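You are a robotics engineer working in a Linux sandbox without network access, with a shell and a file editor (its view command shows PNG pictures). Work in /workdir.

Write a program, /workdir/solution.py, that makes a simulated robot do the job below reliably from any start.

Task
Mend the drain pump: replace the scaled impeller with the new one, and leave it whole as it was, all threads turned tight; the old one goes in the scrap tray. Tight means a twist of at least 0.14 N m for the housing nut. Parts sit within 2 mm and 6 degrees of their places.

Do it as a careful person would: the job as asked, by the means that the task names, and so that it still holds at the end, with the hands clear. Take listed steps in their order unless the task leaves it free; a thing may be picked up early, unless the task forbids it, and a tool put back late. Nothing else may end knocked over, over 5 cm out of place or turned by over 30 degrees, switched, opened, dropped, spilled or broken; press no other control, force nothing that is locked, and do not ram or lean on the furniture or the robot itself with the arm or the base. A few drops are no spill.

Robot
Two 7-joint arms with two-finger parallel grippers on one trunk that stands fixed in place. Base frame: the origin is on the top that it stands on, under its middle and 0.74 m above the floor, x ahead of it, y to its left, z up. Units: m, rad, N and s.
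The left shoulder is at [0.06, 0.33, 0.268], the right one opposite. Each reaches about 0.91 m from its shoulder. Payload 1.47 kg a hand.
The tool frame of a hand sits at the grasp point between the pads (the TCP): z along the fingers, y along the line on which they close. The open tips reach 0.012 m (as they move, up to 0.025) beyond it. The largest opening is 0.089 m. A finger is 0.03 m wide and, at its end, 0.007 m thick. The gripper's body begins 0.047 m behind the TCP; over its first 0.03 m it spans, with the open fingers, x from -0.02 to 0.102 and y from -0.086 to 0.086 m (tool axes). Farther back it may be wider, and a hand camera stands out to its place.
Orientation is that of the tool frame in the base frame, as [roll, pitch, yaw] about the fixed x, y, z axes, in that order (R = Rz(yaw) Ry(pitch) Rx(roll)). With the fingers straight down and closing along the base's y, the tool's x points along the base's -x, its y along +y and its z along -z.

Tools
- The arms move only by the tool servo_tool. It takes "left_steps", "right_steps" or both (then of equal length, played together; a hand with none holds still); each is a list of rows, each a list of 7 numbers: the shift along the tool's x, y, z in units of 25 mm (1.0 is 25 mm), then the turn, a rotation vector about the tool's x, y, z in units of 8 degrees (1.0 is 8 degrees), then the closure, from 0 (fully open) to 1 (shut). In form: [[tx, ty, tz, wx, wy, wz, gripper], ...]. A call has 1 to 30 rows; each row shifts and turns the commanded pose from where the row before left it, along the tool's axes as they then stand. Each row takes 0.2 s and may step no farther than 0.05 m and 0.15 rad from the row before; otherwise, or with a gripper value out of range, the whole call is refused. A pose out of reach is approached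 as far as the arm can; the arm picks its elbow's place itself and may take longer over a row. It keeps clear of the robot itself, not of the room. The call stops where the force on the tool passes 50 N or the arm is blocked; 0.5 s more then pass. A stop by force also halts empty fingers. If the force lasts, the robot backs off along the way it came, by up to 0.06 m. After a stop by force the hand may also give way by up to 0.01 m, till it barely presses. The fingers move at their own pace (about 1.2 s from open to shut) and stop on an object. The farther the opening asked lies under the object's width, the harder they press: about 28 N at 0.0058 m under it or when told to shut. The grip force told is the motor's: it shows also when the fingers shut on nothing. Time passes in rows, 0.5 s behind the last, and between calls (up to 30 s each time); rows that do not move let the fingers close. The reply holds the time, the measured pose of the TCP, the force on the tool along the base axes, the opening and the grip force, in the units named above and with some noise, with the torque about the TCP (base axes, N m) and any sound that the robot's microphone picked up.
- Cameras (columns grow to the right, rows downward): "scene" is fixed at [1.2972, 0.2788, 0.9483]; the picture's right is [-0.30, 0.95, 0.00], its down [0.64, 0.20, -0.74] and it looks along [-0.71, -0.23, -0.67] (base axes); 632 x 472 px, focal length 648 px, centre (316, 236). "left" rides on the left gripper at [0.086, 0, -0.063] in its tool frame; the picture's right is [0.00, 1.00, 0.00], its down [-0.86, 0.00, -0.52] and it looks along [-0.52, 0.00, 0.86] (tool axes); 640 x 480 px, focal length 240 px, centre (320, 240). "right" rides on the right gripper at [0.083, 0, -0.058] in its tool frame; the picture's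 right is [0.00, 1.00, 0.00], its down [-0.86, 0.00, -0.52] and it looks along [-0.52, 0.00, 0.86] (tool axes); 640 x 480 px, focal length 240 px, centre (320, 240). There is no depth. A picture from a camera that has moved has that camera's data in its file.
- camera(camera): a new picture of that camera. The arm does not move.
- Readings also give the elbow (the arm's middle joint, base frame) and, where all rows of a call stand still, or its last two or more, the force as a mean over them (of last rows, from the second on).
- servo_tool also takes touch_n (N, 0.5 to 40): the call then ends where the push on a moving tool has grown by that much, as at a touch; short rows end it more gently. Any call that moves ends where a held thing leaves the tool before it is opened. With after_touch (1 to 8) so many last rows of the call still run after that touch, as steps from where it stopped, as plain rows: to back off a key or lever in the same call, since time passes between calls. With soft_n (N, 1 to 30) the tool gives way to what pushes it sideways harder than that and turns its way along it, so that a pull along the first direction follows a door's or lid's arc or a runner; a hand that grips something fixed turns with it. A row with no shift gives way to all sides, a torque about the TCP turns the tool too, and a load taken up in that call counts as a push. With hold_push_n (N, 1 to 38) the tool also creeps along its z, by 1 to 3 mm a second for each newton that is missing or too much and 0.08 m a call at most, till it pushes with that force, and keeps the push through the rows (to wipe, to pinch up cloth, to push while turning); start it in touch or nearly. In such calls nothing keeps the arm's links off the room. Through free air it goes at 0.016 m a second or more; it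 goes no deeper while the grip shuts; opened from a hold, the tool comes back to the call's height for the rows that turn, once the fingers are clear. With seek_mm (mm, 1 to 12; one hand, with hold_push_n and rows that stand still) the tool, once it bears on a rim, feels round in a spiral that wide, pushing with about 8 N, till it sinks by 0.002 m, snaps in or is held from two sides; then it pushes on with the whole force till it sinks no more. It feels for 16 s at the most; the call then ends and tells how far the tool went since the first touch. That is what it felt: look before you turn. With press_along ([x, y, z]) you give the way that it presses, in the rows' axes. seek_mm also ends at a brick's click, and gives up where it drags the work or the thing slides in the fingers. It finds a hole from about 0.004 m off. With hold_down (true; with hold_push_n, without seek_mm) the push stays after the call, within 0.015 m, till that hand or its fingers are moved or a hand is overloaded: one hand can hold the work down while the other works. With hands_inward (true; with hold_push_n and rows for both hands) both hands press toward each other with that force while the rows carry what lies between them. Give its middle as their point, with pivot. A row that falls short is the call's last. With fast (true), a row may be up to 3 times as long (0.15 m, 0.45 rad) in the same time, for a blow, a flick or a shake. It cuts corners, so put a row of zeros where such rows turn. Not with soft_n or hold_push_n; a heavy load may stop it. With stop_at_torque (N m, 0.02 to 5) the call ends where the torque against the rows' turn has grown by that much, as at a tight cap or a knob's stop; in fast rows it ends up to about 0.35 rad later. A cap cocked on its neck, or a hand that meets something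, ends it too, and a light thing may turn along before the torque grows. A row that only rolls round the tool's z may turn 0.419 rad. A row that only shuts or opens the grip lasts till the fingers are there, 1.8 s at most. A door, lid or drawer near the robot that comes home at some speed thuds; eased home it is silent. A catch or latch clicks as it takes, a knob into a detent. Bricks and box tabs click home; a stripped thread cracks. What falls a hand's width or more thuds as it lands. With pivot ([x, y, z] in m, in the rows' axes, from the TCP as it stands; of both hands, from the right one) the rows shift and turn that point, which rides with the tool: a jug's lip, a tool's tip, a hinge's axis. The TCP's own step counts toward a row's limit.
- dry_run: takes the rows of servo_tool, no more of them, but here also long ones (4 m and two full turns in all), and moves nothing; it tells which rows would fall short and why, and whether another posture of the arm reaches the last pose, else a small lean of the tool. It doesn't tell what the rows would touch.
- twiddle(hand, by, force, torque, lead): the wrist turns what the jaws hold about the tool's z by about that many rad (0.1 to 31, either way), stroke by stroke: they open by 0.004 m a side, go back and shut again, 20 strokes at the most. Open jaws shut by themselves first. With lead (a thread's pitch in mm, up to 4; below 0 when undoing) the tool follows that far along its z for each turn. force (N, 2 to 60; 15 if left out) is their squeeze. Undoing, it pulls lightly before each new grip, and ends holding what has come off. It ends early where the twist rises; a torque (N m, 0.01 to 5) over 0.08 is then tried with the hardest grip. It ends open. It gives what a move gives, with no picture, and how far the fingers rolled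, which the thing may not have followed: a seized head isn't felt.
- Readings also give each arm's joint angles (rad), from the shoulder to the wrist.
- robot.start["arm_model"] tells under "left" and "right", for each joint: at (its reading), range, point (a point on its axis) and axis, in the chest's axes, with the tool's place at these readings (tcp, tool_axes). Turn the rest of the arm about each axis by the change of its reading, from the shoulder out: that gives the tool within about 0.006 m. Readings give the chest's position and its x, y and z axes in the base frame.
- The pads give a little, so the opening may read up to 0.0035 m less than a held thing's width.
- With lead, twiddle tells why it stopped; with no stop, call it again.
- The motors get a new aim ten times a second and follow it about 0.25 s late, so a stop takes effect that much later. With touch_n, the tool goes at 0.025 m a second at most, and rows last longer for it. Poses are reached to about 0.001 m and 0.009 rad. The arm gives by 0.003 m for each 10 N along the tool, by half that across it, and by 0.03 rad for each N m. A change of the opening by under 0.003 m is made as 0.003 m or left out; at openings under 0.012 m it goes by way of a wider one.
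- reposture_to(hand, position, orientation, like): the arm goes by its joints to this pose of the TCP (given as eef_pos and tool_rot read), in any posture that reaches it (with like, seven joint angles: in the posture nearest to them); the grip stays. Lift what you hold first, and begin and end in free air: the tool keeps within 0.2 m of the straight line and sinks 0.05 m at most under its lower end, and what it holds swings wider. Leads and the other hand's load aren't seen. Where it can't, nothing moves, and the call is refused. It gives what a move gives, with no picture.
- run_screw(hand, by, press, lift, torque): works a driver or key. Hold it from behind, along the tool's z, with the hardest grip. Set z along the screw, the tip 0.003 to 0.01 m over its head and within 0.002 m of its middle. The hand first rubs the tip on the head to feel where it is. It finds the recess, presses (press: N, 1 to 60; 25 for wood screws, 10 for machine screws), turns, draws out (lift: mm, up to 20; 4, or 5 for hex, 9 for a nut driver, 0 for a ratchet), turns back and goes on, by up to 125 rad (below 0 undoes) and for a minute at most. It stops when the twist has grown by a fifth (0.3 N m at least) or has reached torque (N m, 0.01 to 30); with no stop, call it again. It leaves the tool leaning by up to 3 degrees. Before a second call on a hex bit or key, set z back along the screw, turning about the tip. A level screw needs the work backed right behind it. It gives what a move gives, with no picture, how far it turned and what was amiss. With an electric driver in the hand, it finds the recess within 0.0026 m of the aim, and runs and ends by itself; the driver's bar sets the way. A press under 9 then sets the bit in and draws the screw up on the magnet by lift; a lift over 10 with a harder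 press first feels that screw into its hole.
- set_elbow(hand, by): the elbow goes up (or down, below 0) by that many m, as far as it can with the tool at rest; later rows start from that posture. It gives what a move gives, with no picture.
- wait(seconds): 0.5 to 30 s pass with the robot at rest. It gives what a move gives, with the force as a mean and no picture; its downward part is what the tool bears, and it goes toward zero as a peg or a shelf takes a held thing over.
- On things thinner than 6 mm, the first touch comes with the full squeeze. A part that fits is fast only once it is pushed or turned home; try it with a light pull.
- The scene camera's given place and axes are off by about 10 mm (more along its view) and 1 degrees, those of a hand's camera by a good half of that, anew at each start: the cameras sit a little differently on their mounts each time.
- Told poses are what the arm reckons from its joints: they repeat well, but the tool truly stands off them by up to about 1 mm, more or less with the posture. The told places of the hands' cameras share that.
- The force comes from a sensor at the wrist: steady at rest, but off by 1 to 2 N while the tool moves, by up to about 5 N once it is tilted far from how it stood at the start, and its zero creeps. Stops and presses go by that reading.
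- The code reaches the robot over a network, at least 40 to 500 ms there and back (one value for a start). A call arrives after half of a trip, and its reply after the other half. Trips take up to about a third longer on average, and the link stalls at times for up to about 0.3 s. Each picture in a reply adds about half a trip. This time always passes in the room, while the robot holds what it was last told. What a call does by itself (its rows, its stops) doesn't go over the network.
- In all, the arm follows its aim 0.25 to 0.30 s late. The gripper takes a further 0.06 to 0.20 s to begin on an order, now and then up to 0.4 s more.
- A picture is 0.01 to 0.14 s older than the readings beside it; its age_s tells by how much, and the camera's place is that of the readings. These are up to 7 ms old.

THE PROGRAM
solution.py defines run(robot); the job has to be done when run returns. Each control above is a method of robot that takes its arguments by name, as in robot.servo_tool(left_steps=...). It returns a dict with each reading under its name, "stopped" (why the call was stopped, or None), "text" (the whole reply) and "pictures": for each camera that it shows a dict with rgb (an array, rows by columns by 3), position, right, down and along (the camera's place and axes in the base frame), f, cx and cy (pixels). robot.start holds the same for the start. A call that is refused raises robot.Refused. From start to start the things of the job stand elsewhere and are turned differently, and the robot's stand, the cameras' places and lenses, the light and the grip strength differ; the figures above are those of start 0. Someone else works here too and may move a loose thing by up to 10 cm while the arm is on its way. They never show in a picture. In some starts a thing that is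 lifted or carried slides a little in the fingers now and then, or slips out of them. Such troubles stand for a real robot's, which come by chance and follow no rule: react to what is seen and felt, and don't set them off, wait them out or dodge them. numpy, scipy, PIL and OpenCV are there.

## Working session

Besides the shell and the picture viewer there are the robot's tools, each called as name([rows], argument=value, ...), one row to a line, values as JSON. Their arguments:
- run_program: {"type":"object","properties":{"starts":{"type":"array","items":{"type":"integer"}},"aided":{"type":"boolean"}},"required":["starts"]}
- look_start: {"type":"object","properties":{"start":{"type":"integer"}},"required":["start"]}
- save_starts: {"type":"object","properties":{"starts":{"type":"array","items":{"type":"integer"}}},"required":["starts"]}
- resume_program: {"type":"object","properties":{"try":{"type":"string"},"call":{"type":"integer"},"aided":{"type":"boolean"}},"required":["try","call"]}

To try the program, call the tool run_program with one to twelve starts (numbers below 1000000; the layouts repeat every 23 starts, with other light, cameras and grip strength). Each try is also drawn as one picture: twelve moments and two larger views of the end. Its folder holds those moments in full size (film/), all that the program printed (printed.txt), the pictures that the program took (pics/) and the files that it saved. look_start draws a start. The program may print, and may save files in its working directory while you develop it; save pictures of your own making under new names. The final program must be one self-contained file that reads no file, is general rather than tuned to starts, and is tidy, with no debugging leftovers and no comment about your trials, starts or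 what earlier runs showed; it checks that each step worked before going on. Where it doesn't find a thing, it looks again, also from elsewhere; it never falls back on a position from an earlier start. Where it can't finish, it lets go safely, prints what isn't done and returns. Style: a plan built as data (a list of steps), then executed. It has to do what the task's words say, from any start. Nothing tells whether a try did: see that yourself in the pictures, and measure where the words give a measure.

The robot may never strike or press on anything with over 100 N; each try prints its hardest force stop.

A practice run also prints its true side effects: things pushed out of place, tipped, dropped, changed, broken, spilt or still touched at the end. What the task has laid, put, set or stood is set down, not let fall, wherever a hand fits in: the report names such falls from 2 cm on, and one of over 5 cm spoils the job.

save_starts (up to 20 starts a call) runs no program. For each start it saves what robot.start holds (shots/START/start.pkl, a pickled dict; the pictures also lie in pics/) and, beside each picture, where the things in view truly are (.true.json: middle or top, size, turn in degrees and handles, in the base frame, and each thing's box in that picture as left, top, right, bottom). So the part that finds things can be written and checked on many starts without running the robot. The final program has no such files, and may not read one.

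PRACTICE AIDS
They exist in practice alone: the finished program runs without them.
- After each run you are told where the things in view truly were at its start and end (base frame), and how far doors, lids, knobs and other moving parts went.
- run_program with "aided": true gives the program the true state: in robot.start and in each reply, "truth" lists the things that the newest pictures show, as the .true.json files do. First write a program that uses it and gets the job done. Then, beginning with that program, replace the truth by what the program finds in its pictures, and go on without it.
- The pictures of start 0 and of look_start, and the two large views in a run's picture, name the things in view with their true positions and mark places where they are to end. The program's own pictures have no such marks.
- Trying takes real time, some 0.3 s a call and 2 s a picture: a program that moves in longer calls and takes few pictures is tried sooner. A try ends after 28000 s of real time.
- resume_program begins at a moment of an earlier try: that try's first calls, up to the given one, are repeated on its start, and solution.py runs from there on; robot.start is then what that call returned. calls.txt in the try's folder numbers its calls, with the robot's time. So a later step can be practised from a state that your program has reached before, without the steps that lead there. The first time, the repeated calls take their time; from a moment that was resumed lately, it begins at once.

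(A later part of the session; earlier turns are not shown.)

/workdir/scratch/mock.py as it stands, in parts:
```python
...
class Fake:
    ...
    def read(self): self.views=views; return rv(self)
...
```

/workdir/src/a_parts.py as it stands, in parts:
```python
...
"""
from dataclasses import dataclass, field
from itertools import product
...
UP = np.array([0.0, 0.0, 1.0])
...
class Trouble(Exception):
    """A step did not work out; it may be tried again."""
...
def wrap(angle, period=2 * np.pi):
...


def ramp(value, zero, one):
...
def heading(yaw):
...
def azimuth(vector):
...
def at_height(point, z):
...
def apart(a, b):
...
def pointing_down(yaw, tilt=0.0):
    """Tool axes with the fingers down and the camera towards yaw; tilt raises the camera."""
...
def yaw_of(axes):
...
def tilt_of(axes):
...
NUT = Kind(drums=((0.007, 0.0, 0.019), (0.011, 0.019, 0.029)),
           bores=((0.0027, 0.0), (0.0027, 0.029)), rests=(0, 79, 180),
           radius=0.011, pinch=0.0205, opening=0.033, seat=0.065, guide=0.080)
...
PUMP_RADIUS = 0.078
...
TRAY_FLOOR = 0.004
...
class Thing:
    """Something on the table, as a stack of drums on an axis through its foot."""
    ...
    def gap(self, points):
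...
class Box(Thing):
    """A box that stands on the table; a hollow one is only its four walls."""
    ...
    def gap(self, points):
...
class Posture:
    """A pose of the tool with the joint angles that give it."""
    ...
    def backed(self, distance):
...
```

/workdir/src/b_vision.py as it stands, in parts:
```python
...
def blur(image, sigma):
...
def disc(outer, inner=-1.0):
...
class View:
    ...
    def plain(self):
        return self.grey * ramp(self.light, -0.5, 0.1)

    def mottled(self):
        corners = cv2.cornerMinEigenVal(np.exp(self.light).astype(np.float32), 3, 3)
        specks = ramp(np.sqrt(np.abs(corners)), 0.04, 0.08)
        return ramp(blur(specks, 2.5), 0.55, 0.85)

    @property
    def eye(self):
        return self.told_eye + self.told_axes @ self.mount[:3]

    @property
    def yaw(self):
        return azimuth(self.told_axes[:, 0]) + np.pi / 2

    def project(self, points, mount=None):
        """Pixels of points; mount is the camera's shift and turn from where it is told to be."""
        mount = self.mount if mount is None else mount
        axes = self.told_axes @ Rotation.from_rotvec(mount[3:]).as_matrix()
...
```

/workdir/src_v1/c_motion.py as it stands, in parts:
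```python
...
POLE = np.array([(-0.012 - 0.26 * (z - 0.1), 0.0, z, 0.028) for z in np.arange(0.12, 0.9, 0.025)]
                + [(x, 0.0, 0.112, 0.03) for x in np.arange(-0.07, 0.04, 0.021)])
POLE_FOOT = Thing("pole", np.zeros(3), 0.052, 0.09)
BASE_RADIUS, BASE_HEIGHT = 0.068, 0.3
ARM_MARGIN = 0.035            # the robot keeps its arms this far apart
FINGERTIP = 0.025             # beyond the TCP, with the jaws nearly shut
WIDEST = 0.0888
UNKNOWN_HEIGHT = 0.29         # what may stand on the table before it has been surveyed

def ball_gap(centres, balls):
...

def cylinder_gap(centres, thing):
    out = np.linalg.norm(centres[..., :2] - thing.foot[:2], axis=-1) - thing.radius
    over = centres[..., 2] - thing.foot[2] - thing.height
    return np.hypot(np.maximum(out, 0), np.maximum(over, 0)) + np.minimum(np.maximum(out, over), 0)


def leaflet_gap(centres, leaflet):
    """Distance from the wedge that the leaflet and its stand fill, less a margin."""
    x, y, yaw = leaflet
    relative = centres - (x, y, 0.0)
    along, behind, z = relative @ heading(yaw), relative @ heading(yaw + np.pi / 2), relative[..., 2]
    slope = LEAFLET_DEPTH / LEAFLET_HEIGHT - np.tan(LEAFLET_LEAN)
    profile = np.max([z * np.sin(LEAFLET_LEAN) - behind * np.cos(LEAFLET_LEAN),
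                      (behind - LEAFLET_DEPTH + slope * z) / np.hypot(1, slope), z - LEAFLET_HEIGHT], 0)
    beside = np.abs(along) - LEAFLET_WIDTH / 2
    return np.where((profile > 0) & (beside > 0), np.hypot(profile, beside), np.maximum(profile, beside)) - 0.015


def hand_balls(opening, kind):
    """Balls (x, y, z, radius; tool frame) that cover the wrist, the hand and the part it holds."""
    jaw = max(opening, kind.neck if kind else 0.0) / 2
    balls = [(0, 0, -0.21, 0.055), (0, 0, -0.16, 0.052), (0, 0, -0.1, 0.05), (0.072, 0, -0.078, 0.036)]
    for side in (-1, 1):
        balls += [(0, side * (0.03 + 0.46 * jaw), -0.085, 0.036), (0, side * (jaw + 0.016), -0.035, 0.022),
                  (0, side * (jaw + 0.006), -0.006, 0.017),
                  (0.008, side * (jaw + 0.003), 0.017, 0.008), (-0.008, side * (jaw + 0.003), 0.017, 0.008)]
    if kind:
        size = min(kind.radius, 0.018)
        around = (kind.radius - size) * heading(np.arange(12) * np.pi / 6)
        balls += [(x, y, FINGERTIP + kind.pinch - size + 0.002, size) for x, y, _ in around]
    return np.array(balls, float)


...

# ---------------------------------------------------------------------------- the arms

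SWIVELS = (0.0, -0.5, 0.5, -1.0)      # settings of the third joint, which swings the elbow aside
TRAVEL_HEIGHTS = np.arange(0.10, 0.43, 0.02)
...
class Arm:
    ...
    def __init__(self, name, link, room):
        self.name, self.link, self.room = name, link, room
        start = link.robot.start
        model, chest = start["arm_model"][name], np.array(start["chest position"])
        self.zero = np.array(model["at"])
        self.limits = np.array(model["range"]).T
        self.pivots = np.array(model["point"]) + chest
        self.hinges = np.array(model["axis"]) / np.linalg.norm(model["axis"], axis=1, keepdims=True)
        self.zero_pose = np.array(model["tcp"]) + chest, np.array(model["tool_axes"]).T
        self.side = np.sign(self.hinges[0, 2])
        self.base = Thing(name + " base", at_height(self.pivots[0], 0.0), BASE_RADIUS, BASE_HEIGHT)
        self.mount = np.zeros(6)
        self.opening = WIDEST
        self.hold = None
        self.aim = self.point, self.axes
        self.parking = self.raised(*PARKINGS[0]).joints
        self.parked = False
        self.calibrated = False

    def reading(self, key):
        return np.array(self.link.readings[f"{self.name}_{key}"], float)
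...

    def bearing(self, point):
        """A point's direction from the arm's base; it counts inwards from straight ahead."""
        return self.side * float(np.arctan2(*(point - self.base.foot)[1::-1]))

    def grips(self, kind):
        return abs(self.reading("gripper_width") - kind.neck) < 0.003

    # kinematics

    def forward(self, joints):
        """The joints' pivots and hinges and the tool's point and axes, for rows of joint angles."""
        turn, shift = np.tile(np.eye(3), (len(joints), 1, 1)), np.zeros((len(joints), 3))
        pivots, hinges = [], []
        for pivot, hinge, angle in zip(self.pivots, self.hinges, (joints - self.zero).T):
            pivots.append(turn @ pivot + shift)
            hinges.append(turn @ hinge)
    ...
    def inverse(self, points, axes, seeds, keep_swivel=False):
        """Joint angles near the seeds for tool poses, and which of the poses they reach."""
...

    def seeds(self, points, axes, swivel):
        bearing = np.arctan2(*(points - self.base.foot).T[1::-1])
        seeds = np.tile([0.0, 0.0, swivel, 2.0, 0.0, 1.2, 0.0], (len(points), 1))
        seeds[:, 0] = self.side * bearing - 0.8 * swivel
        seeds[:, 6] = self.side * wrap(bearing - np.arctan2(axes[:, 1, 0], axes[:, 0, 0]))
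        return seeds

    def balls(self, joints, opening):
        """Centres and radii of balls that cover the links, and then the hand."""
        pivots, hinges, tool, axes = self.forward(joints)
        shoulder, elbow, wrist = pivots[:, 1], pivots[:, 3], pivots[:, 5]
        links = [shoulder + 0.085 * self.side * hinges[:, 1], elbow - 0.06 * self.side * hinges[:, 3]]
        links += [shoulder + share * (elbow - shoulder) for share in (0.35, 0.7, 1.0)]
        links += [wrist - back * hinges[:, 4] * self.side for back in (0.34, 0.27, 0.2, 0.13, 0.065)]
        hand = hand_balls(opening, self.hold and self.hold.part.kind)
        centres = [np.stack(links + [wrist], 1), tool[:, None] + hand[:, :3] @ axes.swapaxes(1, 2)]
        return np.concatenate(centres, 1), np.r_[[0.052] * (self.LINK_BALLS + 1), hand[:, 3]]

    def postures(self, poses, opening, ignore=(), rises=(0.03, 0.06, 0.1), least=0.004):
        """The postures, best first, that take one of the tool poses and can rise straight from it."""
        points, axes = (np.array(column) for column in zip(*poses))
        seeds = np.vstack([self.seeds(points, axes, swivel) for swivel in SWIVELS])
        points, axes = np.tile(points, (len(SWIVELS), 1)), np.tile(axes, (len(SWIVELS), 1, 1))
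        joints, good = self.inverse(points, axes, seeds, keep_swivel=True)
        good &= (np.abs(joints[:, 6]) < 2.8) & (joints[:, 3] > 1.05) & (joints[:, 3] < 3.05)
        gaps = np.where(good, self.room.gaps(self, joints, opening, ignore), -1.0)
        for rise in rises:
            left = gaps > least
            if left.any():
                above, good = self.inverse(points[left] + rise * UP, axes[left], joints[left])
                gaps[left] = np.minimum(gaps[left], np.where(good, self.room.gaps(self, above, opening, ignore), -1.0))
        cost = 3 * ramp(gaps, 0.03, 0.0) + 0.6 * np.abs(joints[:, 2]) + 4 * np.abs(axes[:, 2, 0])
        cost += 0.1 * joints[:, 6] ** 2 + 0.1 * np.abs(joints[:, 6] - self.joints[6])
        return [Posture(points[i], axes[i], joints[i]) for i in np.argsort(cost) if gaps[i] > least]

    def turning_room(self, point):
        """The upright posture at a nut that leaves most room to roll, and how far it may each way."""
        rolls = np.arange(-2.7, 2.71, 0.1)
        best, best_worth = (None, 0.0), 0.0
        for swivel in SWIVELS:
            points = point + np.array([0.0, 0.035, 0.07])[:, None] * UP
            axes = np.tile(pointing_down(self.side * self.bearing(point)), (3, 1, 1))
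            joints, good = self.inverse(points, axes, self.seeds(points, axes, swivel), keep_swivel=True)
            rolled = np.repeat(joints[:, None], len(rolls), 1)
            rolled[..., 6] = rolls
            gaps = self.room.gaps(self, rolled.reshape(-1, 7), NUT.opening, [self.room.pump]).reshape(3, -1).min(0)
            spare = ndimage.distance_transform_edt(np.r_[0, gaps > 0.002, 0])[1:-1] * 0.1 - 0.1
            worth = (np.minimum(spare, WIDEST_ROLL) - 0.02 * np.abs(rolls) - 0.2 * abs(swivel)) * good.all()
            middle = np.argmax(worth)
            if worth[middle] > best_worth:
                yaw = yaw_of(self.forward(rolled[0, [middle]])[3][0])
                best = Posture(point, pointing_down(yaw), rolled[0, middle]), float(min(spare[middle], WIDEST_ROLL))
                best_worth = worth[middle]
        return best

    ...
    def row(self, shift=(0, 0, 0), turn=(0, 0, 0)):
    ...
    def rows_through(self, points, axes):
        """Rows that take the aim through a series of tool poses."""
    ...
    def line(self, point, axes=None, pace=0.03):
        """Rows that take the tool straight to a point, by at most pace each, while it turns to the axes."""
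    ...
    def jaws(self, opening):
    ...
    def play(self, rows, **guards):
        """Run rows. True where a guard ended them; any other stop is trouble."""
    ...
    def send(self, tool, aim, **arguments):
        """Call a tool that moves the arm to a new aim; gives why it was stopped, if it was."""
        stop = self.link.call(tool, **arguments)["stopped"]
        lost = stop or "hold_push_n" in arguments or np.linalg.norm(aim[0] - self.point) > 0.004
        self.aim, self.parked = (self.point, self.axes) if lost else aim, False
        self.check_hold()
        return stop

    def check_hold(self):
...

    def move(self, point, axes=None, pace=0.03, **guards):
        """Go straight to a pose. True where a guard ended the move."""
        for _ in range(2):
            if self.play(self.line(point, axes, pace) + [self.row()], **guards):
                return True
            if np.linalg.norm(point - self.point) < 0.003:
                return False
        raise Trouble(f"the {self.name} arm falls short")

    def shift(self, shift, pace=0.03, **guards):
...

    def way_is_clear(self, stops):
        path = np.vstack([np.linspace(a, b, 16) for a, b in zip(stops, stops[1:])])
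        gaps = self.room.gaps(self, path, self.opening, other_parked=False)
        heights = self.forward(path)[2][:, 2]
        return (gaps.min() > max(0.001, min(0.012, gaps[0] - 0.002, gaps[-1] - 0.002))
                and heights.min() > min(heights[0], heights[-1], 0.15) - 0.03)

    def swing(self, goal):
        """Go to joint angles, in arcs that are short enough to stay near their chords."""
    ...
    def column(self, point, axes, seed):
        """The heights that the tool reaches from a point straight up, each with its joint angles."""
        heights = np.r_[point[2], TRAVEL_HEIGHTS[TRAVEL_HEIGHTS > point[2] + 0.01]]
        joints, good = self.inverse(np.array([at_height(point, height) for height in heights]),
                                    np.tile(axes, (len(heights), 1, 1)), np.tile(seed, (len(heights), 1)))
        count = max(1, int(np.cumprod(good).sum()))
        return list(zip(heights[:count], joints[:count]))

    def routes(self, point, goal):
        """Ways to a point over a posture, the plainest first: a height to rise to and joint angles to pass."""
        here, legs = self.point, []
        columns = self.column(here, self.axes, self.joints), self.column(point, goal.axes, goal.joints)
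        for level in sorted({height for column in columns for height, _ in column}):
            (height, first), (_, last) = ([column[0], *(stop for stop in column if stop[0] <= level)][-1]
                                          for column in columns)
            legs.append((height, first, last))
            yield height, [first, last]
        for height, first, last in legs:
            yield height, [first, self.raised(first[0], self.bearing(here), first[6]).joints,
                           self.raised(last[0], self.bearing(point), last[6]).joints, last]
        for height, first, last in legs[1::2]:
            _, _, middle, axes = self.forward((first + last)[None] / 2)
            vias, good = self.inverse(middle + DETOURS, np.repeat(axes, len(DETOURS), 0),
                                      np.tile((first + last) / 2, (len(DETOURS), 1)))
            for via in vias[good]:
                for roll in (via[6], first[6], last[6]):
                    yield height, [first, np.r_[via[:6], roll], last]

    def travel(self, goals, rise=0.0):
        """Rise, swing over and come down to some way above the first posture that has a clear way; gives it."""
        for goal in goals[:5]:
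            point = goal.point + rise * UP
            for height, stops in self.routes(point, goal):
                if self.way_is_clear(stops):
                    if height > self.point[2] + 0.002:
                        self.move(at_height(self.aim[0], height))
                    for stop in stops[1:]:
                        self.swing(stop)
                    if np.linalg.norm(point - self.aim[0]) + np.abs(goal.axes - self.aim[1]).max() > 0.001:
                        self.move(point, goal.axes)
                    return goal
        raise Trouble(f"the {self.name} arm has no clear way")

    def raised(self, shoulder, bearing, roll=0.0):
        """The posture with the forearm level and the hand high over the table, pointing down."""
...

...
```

View /workdir/scratch/c.png

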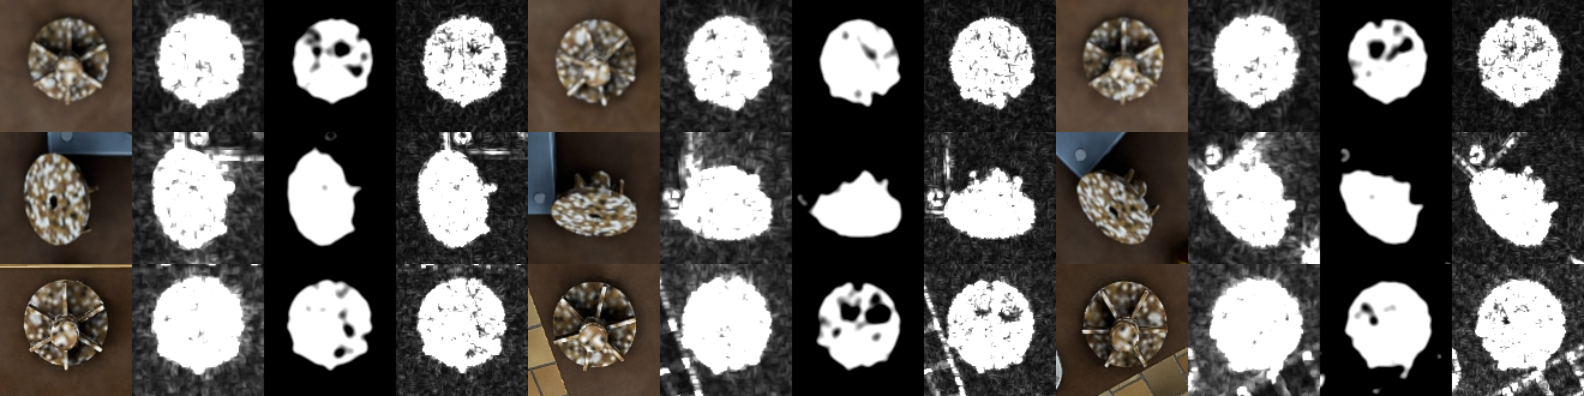

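```bash
cd /workdir; python3 - <<'E'
s=open('/workdir/src/b_vision.py').read()
s=s.replace('''        specks = ramp(np.sqrt(np.abs(corners)), 0.04, 0.08)
        return ramp(blur(specks, 2.5), 0.55, 0.85)
''','''        specks = blur(ramp(np.sqrt(np.abs(corners)), 0.04, 0.08), 2.5)
        return cv2.morphologyEx(ramp(specks, 0.55, 0.85), cv2.MORPH_CLOSE, disc(6).astype(np.uint8))
''')
open('/workdir/src/b_vision.py','w').write(s)

s=open('/workdir/src/c_motion.py').read()
def rep(a,b,cnt=1):
    global s
    assert s.count(a)>=1,a
    s=s.replace(a,b)
def between(a,b,new):
    global s
    i=s.index(a); j=s.index(b,i); s=s[:i]+new+s[j:]
rep('''POLE_FOOT = Thing("pole", np.zeros(3), 0.052, 0.09)
BASE_RADIUS, BASE_HEIGHT = 0.068, 0.3
''','''POLE_FOOT = Thing("pole", np.zeros(3), ((0.052, 0.0, 0.09),))
ARM_BASE = ((0.068, 0.0, 0.3),)
''')
rep('''WIDEST = 0.0888
''','''FINGER_WIDTH = 0.03
WIDEST = 0.0888
''')
between('def cylinder_gap','def leaflet_gap','')
between('def hand_balls','# ---------------------------------------------------------------------------- the arms','''def hand_balls(opening, hold):
    """Balls (x, y, z, radius; tool frame) that cover the wrist, the hand and the foot of what it holds."""
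    jaw = max(opening, hold.width if hold else 0.0) / 2
    balls = [(0, 0, -0.21, 0.055), (0, 0, -0.16, 0.052), (0, 0, -0.1, 0.05), (0.072, 0, -0.078, 0.036)]
    for side in (-1, 1):
        balls += [(0, side * (0.03 + 0.46 * jaw), -0.085, 0.036), (0, side * (jaw + 0.016), -0.035, 0.022),
                  (0, side * (jaw + 0.006), -0.006, 0.017),
                  (0.008, side * (jaw + 0.003), 0.017, 0.008), (-0.008, side * (jaw + 0.003), 0.017, 0.008)]
    if hold:
        size, plane = NUT.radius, np.linalg.svd([hold.axis])[2][1:]
        rim = (hold.part.radius - size) * heading(np.arange(16) * np.pi / 8)[:, :2] @ plane
        balls += [(*centre, size) for centre in hold.foot + (size - 0.002) * hold.axis + rim]
    return np.array(balls, float)


class Room:
    """What is known to stand round the arms."""

    def __init__(self):
        self.arms = []
        self.table = None
        self.leaflet = None
        self.pump = None         # one drum round the whole of it
        self.pump_body = []
        self.tray = None
        self.parts = []
        self.strays = []         # things that were only felt

    def other(self, arm):
        return self.arms[1 - self.arms.index(arm)]

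    def things(self, but=(), closely=False):
        """What stands on the table, with the pump as a whole or, closely, piece by piece."""
        places = ("table", "fallen", "tray", "pump") if closely else ("table", "fallen")
        things = (closely and self.pump_body or [self.pump]) + [self.tray] + self.strays
        things += [part for part in self.parts if part.place in places]
        return [thing for thing in things if thing is not None and thing not in but]

    def fit_pump(self):
        """Make the drum round the pump as tall as what is on it."""
        tops = [part.foot[2] + part.kind.height for part in self.parts if part.place == "pump"]
        self.pump.drums = ((PUMP_RADIUS, 0.0, max([0.086] + tops) + 0.002),)

    def clearance(self, points, things):
        """How far points are from the pole, the leaflet and the given things."""
        gaps = [ball_gap(points, POLE)] + [thing.gap(points) for thing in [POLE_FOOT, *things]]
        if self.leaflet is not None:
            gaps.append(leaflet_gap(points, self.leaflet))
        return np.min(gaps, 0)

    def gaps(self, arm, joints, opening, things, other_parked=True):
        """For each set of joint angles, the least gap between the arm and the things or the robot."""
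        centres, radii = arm.balls(joints, opening)
        other = self.other(arm)
        other_centres, other_radii = other.balls((other.parking if other_parked else other.joints)[None], WIDEST)
        gaps = self.clearance(centres, [other.base] + things)
        gaps = np.minimum(gaps, ball_gap(centres, np.c_[other_centres[0], other_radii + ARM_MARGIN]))
        hand, bulky = slice(arm.LINK_BALLS, None), radii > 0.02
        gaps[:, hand] = np.minimum(gaps[:, hand], arm.base.gap(centres[:, hand]))
        gaps[:, bulky] = np.minimum(gaps[:, bulky], centres[:, bulky, 2])
        if self.table is None:
            gaps[:, hand] = np.minimum(gaps[:, hand], centres[:, hand, 2] - UNKNOWN_HEIGHT)
        return (gaps - radii).min(1)

    def in_sight(self, point, eyes, things):
        """Which of the eyes have nothing between them and a point."""
        return self.clearance(point + np.linspace(0.05, 1, 40)[:, None, None] * (eyes - point), things).min(0) > 0

    def floor_under(self, point):
        return TRAY_FLOOR if Box.gap(replace(self.tray, hollow=False), at_height(point, 0.0)) < 0 else 0.0


''')
rep("Box.gap(replace(self.tray, hollow=False), at_height(point, 0.0))","replace(self.tray, hollow=False).gap(at_height(point, 0.0))")
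rep('at_height(self.pivots[0], 0.0), BASE_RADIUS, BASE_HEIGHT)','at_height(self.pivots[0], 0.0), ARM_BASE)')
rep('''        self.calibrated = False
''','''        self.calibrated = False
        self.tried = []          # joint angles that the present step has gone for
''')
rep('''    @property
    def force(self):
        return self.reading("contact_force")
''','''    @property
    def width(self):
        return float(self.reading("gripper_width"))
''')
between("    def bearing(self, point):","    # kinematics",'''    def bearing(self, point):
        """A point's direction from the arm's base; it counts inwards from straight ahead."""
        return self.side * float(azimuth(point - self.base.foot))

''')
between("    def seeds(self","    def balls(",'''    def seeds(self, points, axes, swivel):
        bearing = azimuth(points - self.base.foot)
        seeds = np.tile([0.0, 0.0, swivel, 2.0, 0.0, 1.2, 0.0], (len(points), 1))
        seeds[:, 0] = self.side * bearing - 0.8 * swivel
        seeds[:, 6] = self.side * wrap(bearing - yaw_of(axes))
        return seeds

''')
rep("hand_balls(opening, self.hold and self.hold.part.kind)","hand_balls(opening, self.hold)")
between("    def postures(","    def turning_room",'''    def postures(self, poses, opening, things, backs=(0.03, 0.06, 0.1), least=0.004):
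        """The postures, best first, that take one of the poses (point, axes, cost) and can back out of it."""
        points, axes, cost = (np.array(column * len(SWIVELS)) for column in zip(*poses))
        seeds = np.vstack([self.seeds(points[:len(poses)], axes[:len(poses)], swivel) for swivel in SWIVELS])
        joints, good = self.inverse(points, axes, seeds, keep_swivel=True)
        good &= (np.abs(joints[:, 6]) < 2.8) & (joints[:, 3] > 1.05) & (joints[:, 3] < 3.05) & (joints[:, 5] > 0.3)
        gaps = np.where(good, self.room.gaps(self, joints, opening, things), -1.0)
        for back in backs:
            left = gaps > least
            if left.any():
                behind, good = self.inverse(points[left] - back * axes[left, :, 2], axes[left], joints[left])
                gaps[left] = np.minimum(gaps[left], np.where(good, self.room.gaps(self, behind, opening, things), -1.0))
        change = np.abs(joints - self.joints)
        cost = cost + 3 * ramp(gaps, 0.03, 0.0) + 3 * ramp(gaps, 0.004, -0.004) + 0.6 * np.abs(joints[:, 2])
        cost += 0.1 * joints[:, 6] ** 2 + (0.5 * (change[:, 2] + change[:, 6]) if self.hold else 0.1 * change[:, 6])
        for tried in self.tried:
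            cost += np.abs(joints - tried).max(1) < 0.3
        return [Posture(points[i], axes[i], joints[i]) for i in np.argsort(cost) if gaps[i] > least]

''')
rep('''        best, best_worth = (None, 0.0), 0.0
''','''        best, best_worth, things = (None, 0.0), 0.0, self.room.things(but=[self.room.pump])
''')
rep("NUT.opening, [self.room.pump]).reshape","NUT.opening, things).reshape")
between("        self.check_hold()\n","    def move(",'''        if self.hold and (self.width < self.hold.width / 2 or "left the tool" in (stop or "")):
            part, self.hold = self.hold.part, None
            part.foot, part.place = at_height(self.point, 0.0), "lost"
            raise Trouble(f"the {part.name} slipped out of the fingers")
        return stop

    def release(self):
        self.hold = None
        self.play(self.jaws(min(WIDEST, max(self.opening, self.width + 0.012))))

''')
rep('''    def way_is_clear(self, stops):''','''    def back(self, distance, **guards):
        return self.shift(-distance * self.aim[1][:, 2], **guards)

    def way_is_clear(self, stops):''')
rep("self.room.gaps(self, path, self.opening, other_parked=False)","self.room.gaps(self, path, self.opening, self.room.things(), other_parked=False)")
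rep('''        count = max(1, int(np.cumprod(good).sum()))
''','''        gaps = self.room.gaps(self, joints, self.opening, self.room.things(closely=True))
        count = max(1, int(np.cumprod(good & (gaps > min(gaps[0], 0.0) - 0.003)).sum()))
''')
rep('''        for level in sorted({height for column in columns for height, _ in column}):
''','''        for level in sorted({max(height, TRAVEL_HEIGHTS[0]) for column in columns for height, _ in column}):
''')
rep("TRAVEL_HEIGHTS[TRAVEL_HEIGHTS > point[2] + 0.01]","TRAVEL_HEIGHTS[TRAVEL_HEIGHTS > point[2] + 0.003]")
between("    def travel(","    def raised(",'''    def travel(self, goals, back=0.0):
        """Rise, swing over and come down to some way before the first posture that has a clear way; gives it."""
        for goal in goals[:5]:
            point = goal.backed(back)
            self.tried.append(goal.joints)
            for height, stops in self.routes(point, goal):
                if self.way_is_clear(stops):
                    if height > self.point[2] + 0.002:
                        self.move(at_height(self.aim[0], height))
                    for stop in stops[1:]:
                        self.swing(stop)
                    if np.linalg.norm(point - self.aim[0]) + np.abs(goal.axes - self.aim[1]).max() > 0.001:
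                        self.move(point, goal.axes)
                    return goal
        raise Trouble(f"the {self.name} arm has no clear way")

    def skim(self, goal, back):
        """Carry a part straight to some way before a near posture, low over what lies between, if that is open."""
        here, point, things = self.aim[0], goal.backed(back), self.room.things(closely=True)
        change = np.abs(goal.joints - self.joints)
        if apart(here, point) > 0.35 or change[2] > 0.65 or np.abs(goal.axes[2] - self.aim[1][2]).max() > 0.03:
            return False
        count = int(max(apart(here, point) / 0.01, (change[0] + change[2] + change[6]) / 0.12)) + 2
        points, seeds = np.linspace(here, point, count), np.linspace(self.joints, goal.joints, count)
        axes = np.array([pointing_down(yaw, tilt_of(goal.axes)) for yaw in yaw_of(self.forward(seeds)[3])])
        balls, heights = hand_balls(self.opening, self.hold), np.arange(0.04, 0.22, 0.003)
        centres = (points * (1, 1, 0))[:, None] + balls[:, :3] @ axes.swapaxes(1, 2) + heights[:, None, None, None] * UP
        gaps = np.minimum(self.room.clearance(centres, things), centres[..., 2] - 0.022) - balls[:, 3]
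        needed = ((gaps.min(2) < 0.009) * heights[:, None]).max(0) + 0.003
        spacing = np.linalg.norm(points[:, None, :2] - points[:, :2], axis=-1)
        points[:, 2] = (needed - 1.5 * np.maximum(spacing - 0.012, 0.0)).max(1)
        joints, good = self.inverse(points, axes, seeds)
        if not good.all() or self.room.gaps(self, joints, self.opening, things).min() < 0.004:
            return False
        self.tried.append(goal.joints)
        start = self.line(points[0])
        self.play(start + self.rows_through(points, axes)[1:] + [self.row()])
        if abs(goal.joints[2] - self.joints[2]) > 0.15:
            self.swing(self.inverse(points[-1:], axes[-1:], goal.joints[None])[0][0])
        self.move(point, goal.axes)
        return True

''')
open('/workdir/src/c_motion.py','w').write(s)
s=open('/workdir/src/a_parts.py').read()
s=s.replace("import dataclass, field","import dataclass, field, replace")
open('/workdir/src/a_parts.py','w').write(s)
E
grep -n "thread\|start_nut\|T3.5" runs/022_start10/log.txt | head -5; sh scratch/lg.sh 022_start10 1 2000 170 | grep -A1 "T3.5" | grep T3.5 | cut -c1-40,41-90,130-170 | head -14; grep -h "left the tool" runs/02*/log.txt | cut -c1-60,150-330 | head -12
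```

```text
83 t180 r servo 24r dz58.6 roll0.00 g1.00 T3.5 p [0.3961,-0.0879,0.04] q [0.57,0.18,0.06,20.0 w 0.0211 27.6 !row 22: the force on t
118 t275 r servo 24r dz58.6 roll-0.00 g1.00 T3.5 p [0.4602,-0.0557,0.0398] q [0.59,0.36,0. Tz 0.0 w 0.0211 27.8 !row 22: the force 
154 t370 r servo 24r dz58.6 roll0.00 g1.00 T3.5 p [0.5081,-0.0078,0.0401] q [0.61,0.53,0.0Tz 0.0 w 0.0211 27.5 !row 23: the force o
164 t391 r servo 24r dz58.6 roll0.00 g1.00 T3.5 p [0.5242,0.1202,0.056] q [0.76,0.79,0.02,Tz 0.0 w 0.032 28.1 !row 22: the force on
179 t424 l servo 24r dz58.6 roll0.00 g1.00 T3.5 p [0.5284,0.382,0.0445] q [0.39,0.35,-0.49Tz -0.03 w 0.015 28.0 !row 22: the force 
191 t448 l servo 24r dz58.6 roll-0.00 g1.00 T3.5 p [0.3002,-0.0569,0.0403] q [0.98,0.28,0.] Tz -0.01 w 0.015 27.8 !row 22: the forc
207 t479 r servo 26r dz40.2 roll-0.00 g1.00 T3.5 p [0.3751,0.0619,0.1162] q [0.83,0.25,0.0 Tz 0.0 w 0.015 28.5 !row 10: the force o
219 t506 r servo 29r dz43.8 roll-0.00 g1.00 T3.5 p [0.3717,0.0578,0.136] q [0.84,0.2,0.05,Tz -0.02 w 0.032 28.2 !row 10: the force 
233 t540 r servo 20r dz33.0 roll0.00 g1.00 T3.5 p [0.3338,0.0994,0.1251] q [0.94,0.25,0.06Tz 0.01 w 0.0211 28.0 !row 10: the force 
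285 t670 r servo 20r dz33.0 roll-0.00 g1.00 T3.5 p [0.4202,0.0753,0.1166] q [0.81,0.36,0.0 Tz -0.02 w 0.0218 28.1 !row 17: the forc
328 t782 r servo 20r dz33.0 roll-0.00 g1.00 T3.5 p [0.3576,0.0116,0.1231] q [0.66,0.09,0.15] Tz 0.0 w 0.0218 28.3 !row 12: the forc
184 t469 l servo 8r dz202.2 roll-0.00 g1.00  p [0.0122, -0.1.0 22.9 stopped in row 1 (left hand): the held thing left the tool; the commanded pose is now the  {"left joints allow a turn about the tool's z of": [2.094, -0.524], 'heard': 'thud
260 t624 l repos like[1.08, 0.07, -0.0, 2.1, 0.0, 0.97, 0.030.2] Tz 0.0 w 0.0 19.0 stopped: the held thing left the tool  HELD [17.7, 1.9, 124.4] tilt 0
251 t569 l servo 4r dz64.8 roll-0.00 g1.00  p [0.2683, -0.21.0 19.1 !row 4: the held thing left the tool  HELD [0.0, -0.1, 54.7] tilt 0
153 t403 r servo 4r dz85.4 roll-0.00 g1.00  p [0.5083, -0.000 20.3 !row 4: the held thing left the tool  HELD [-49.2, 47.6, 54.5] tilt 0
618 t1269 r servo 3r dz-55.0 roll0.00 g1.00 {'touch_n': 20} 0.0] Tz -0.02 w 0.0 13.8 !row 3: the held thing left the tool  HELD [0.7, -0.5, 54.7] tilt 0
192 t489 l servo 3r dz-40.0 roll0.00 g1.00  p [0.1942, -0.183.0 !row 3: the held thing left the tool  HELD [0.1, -0.4, 45.6] tilt 0
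```

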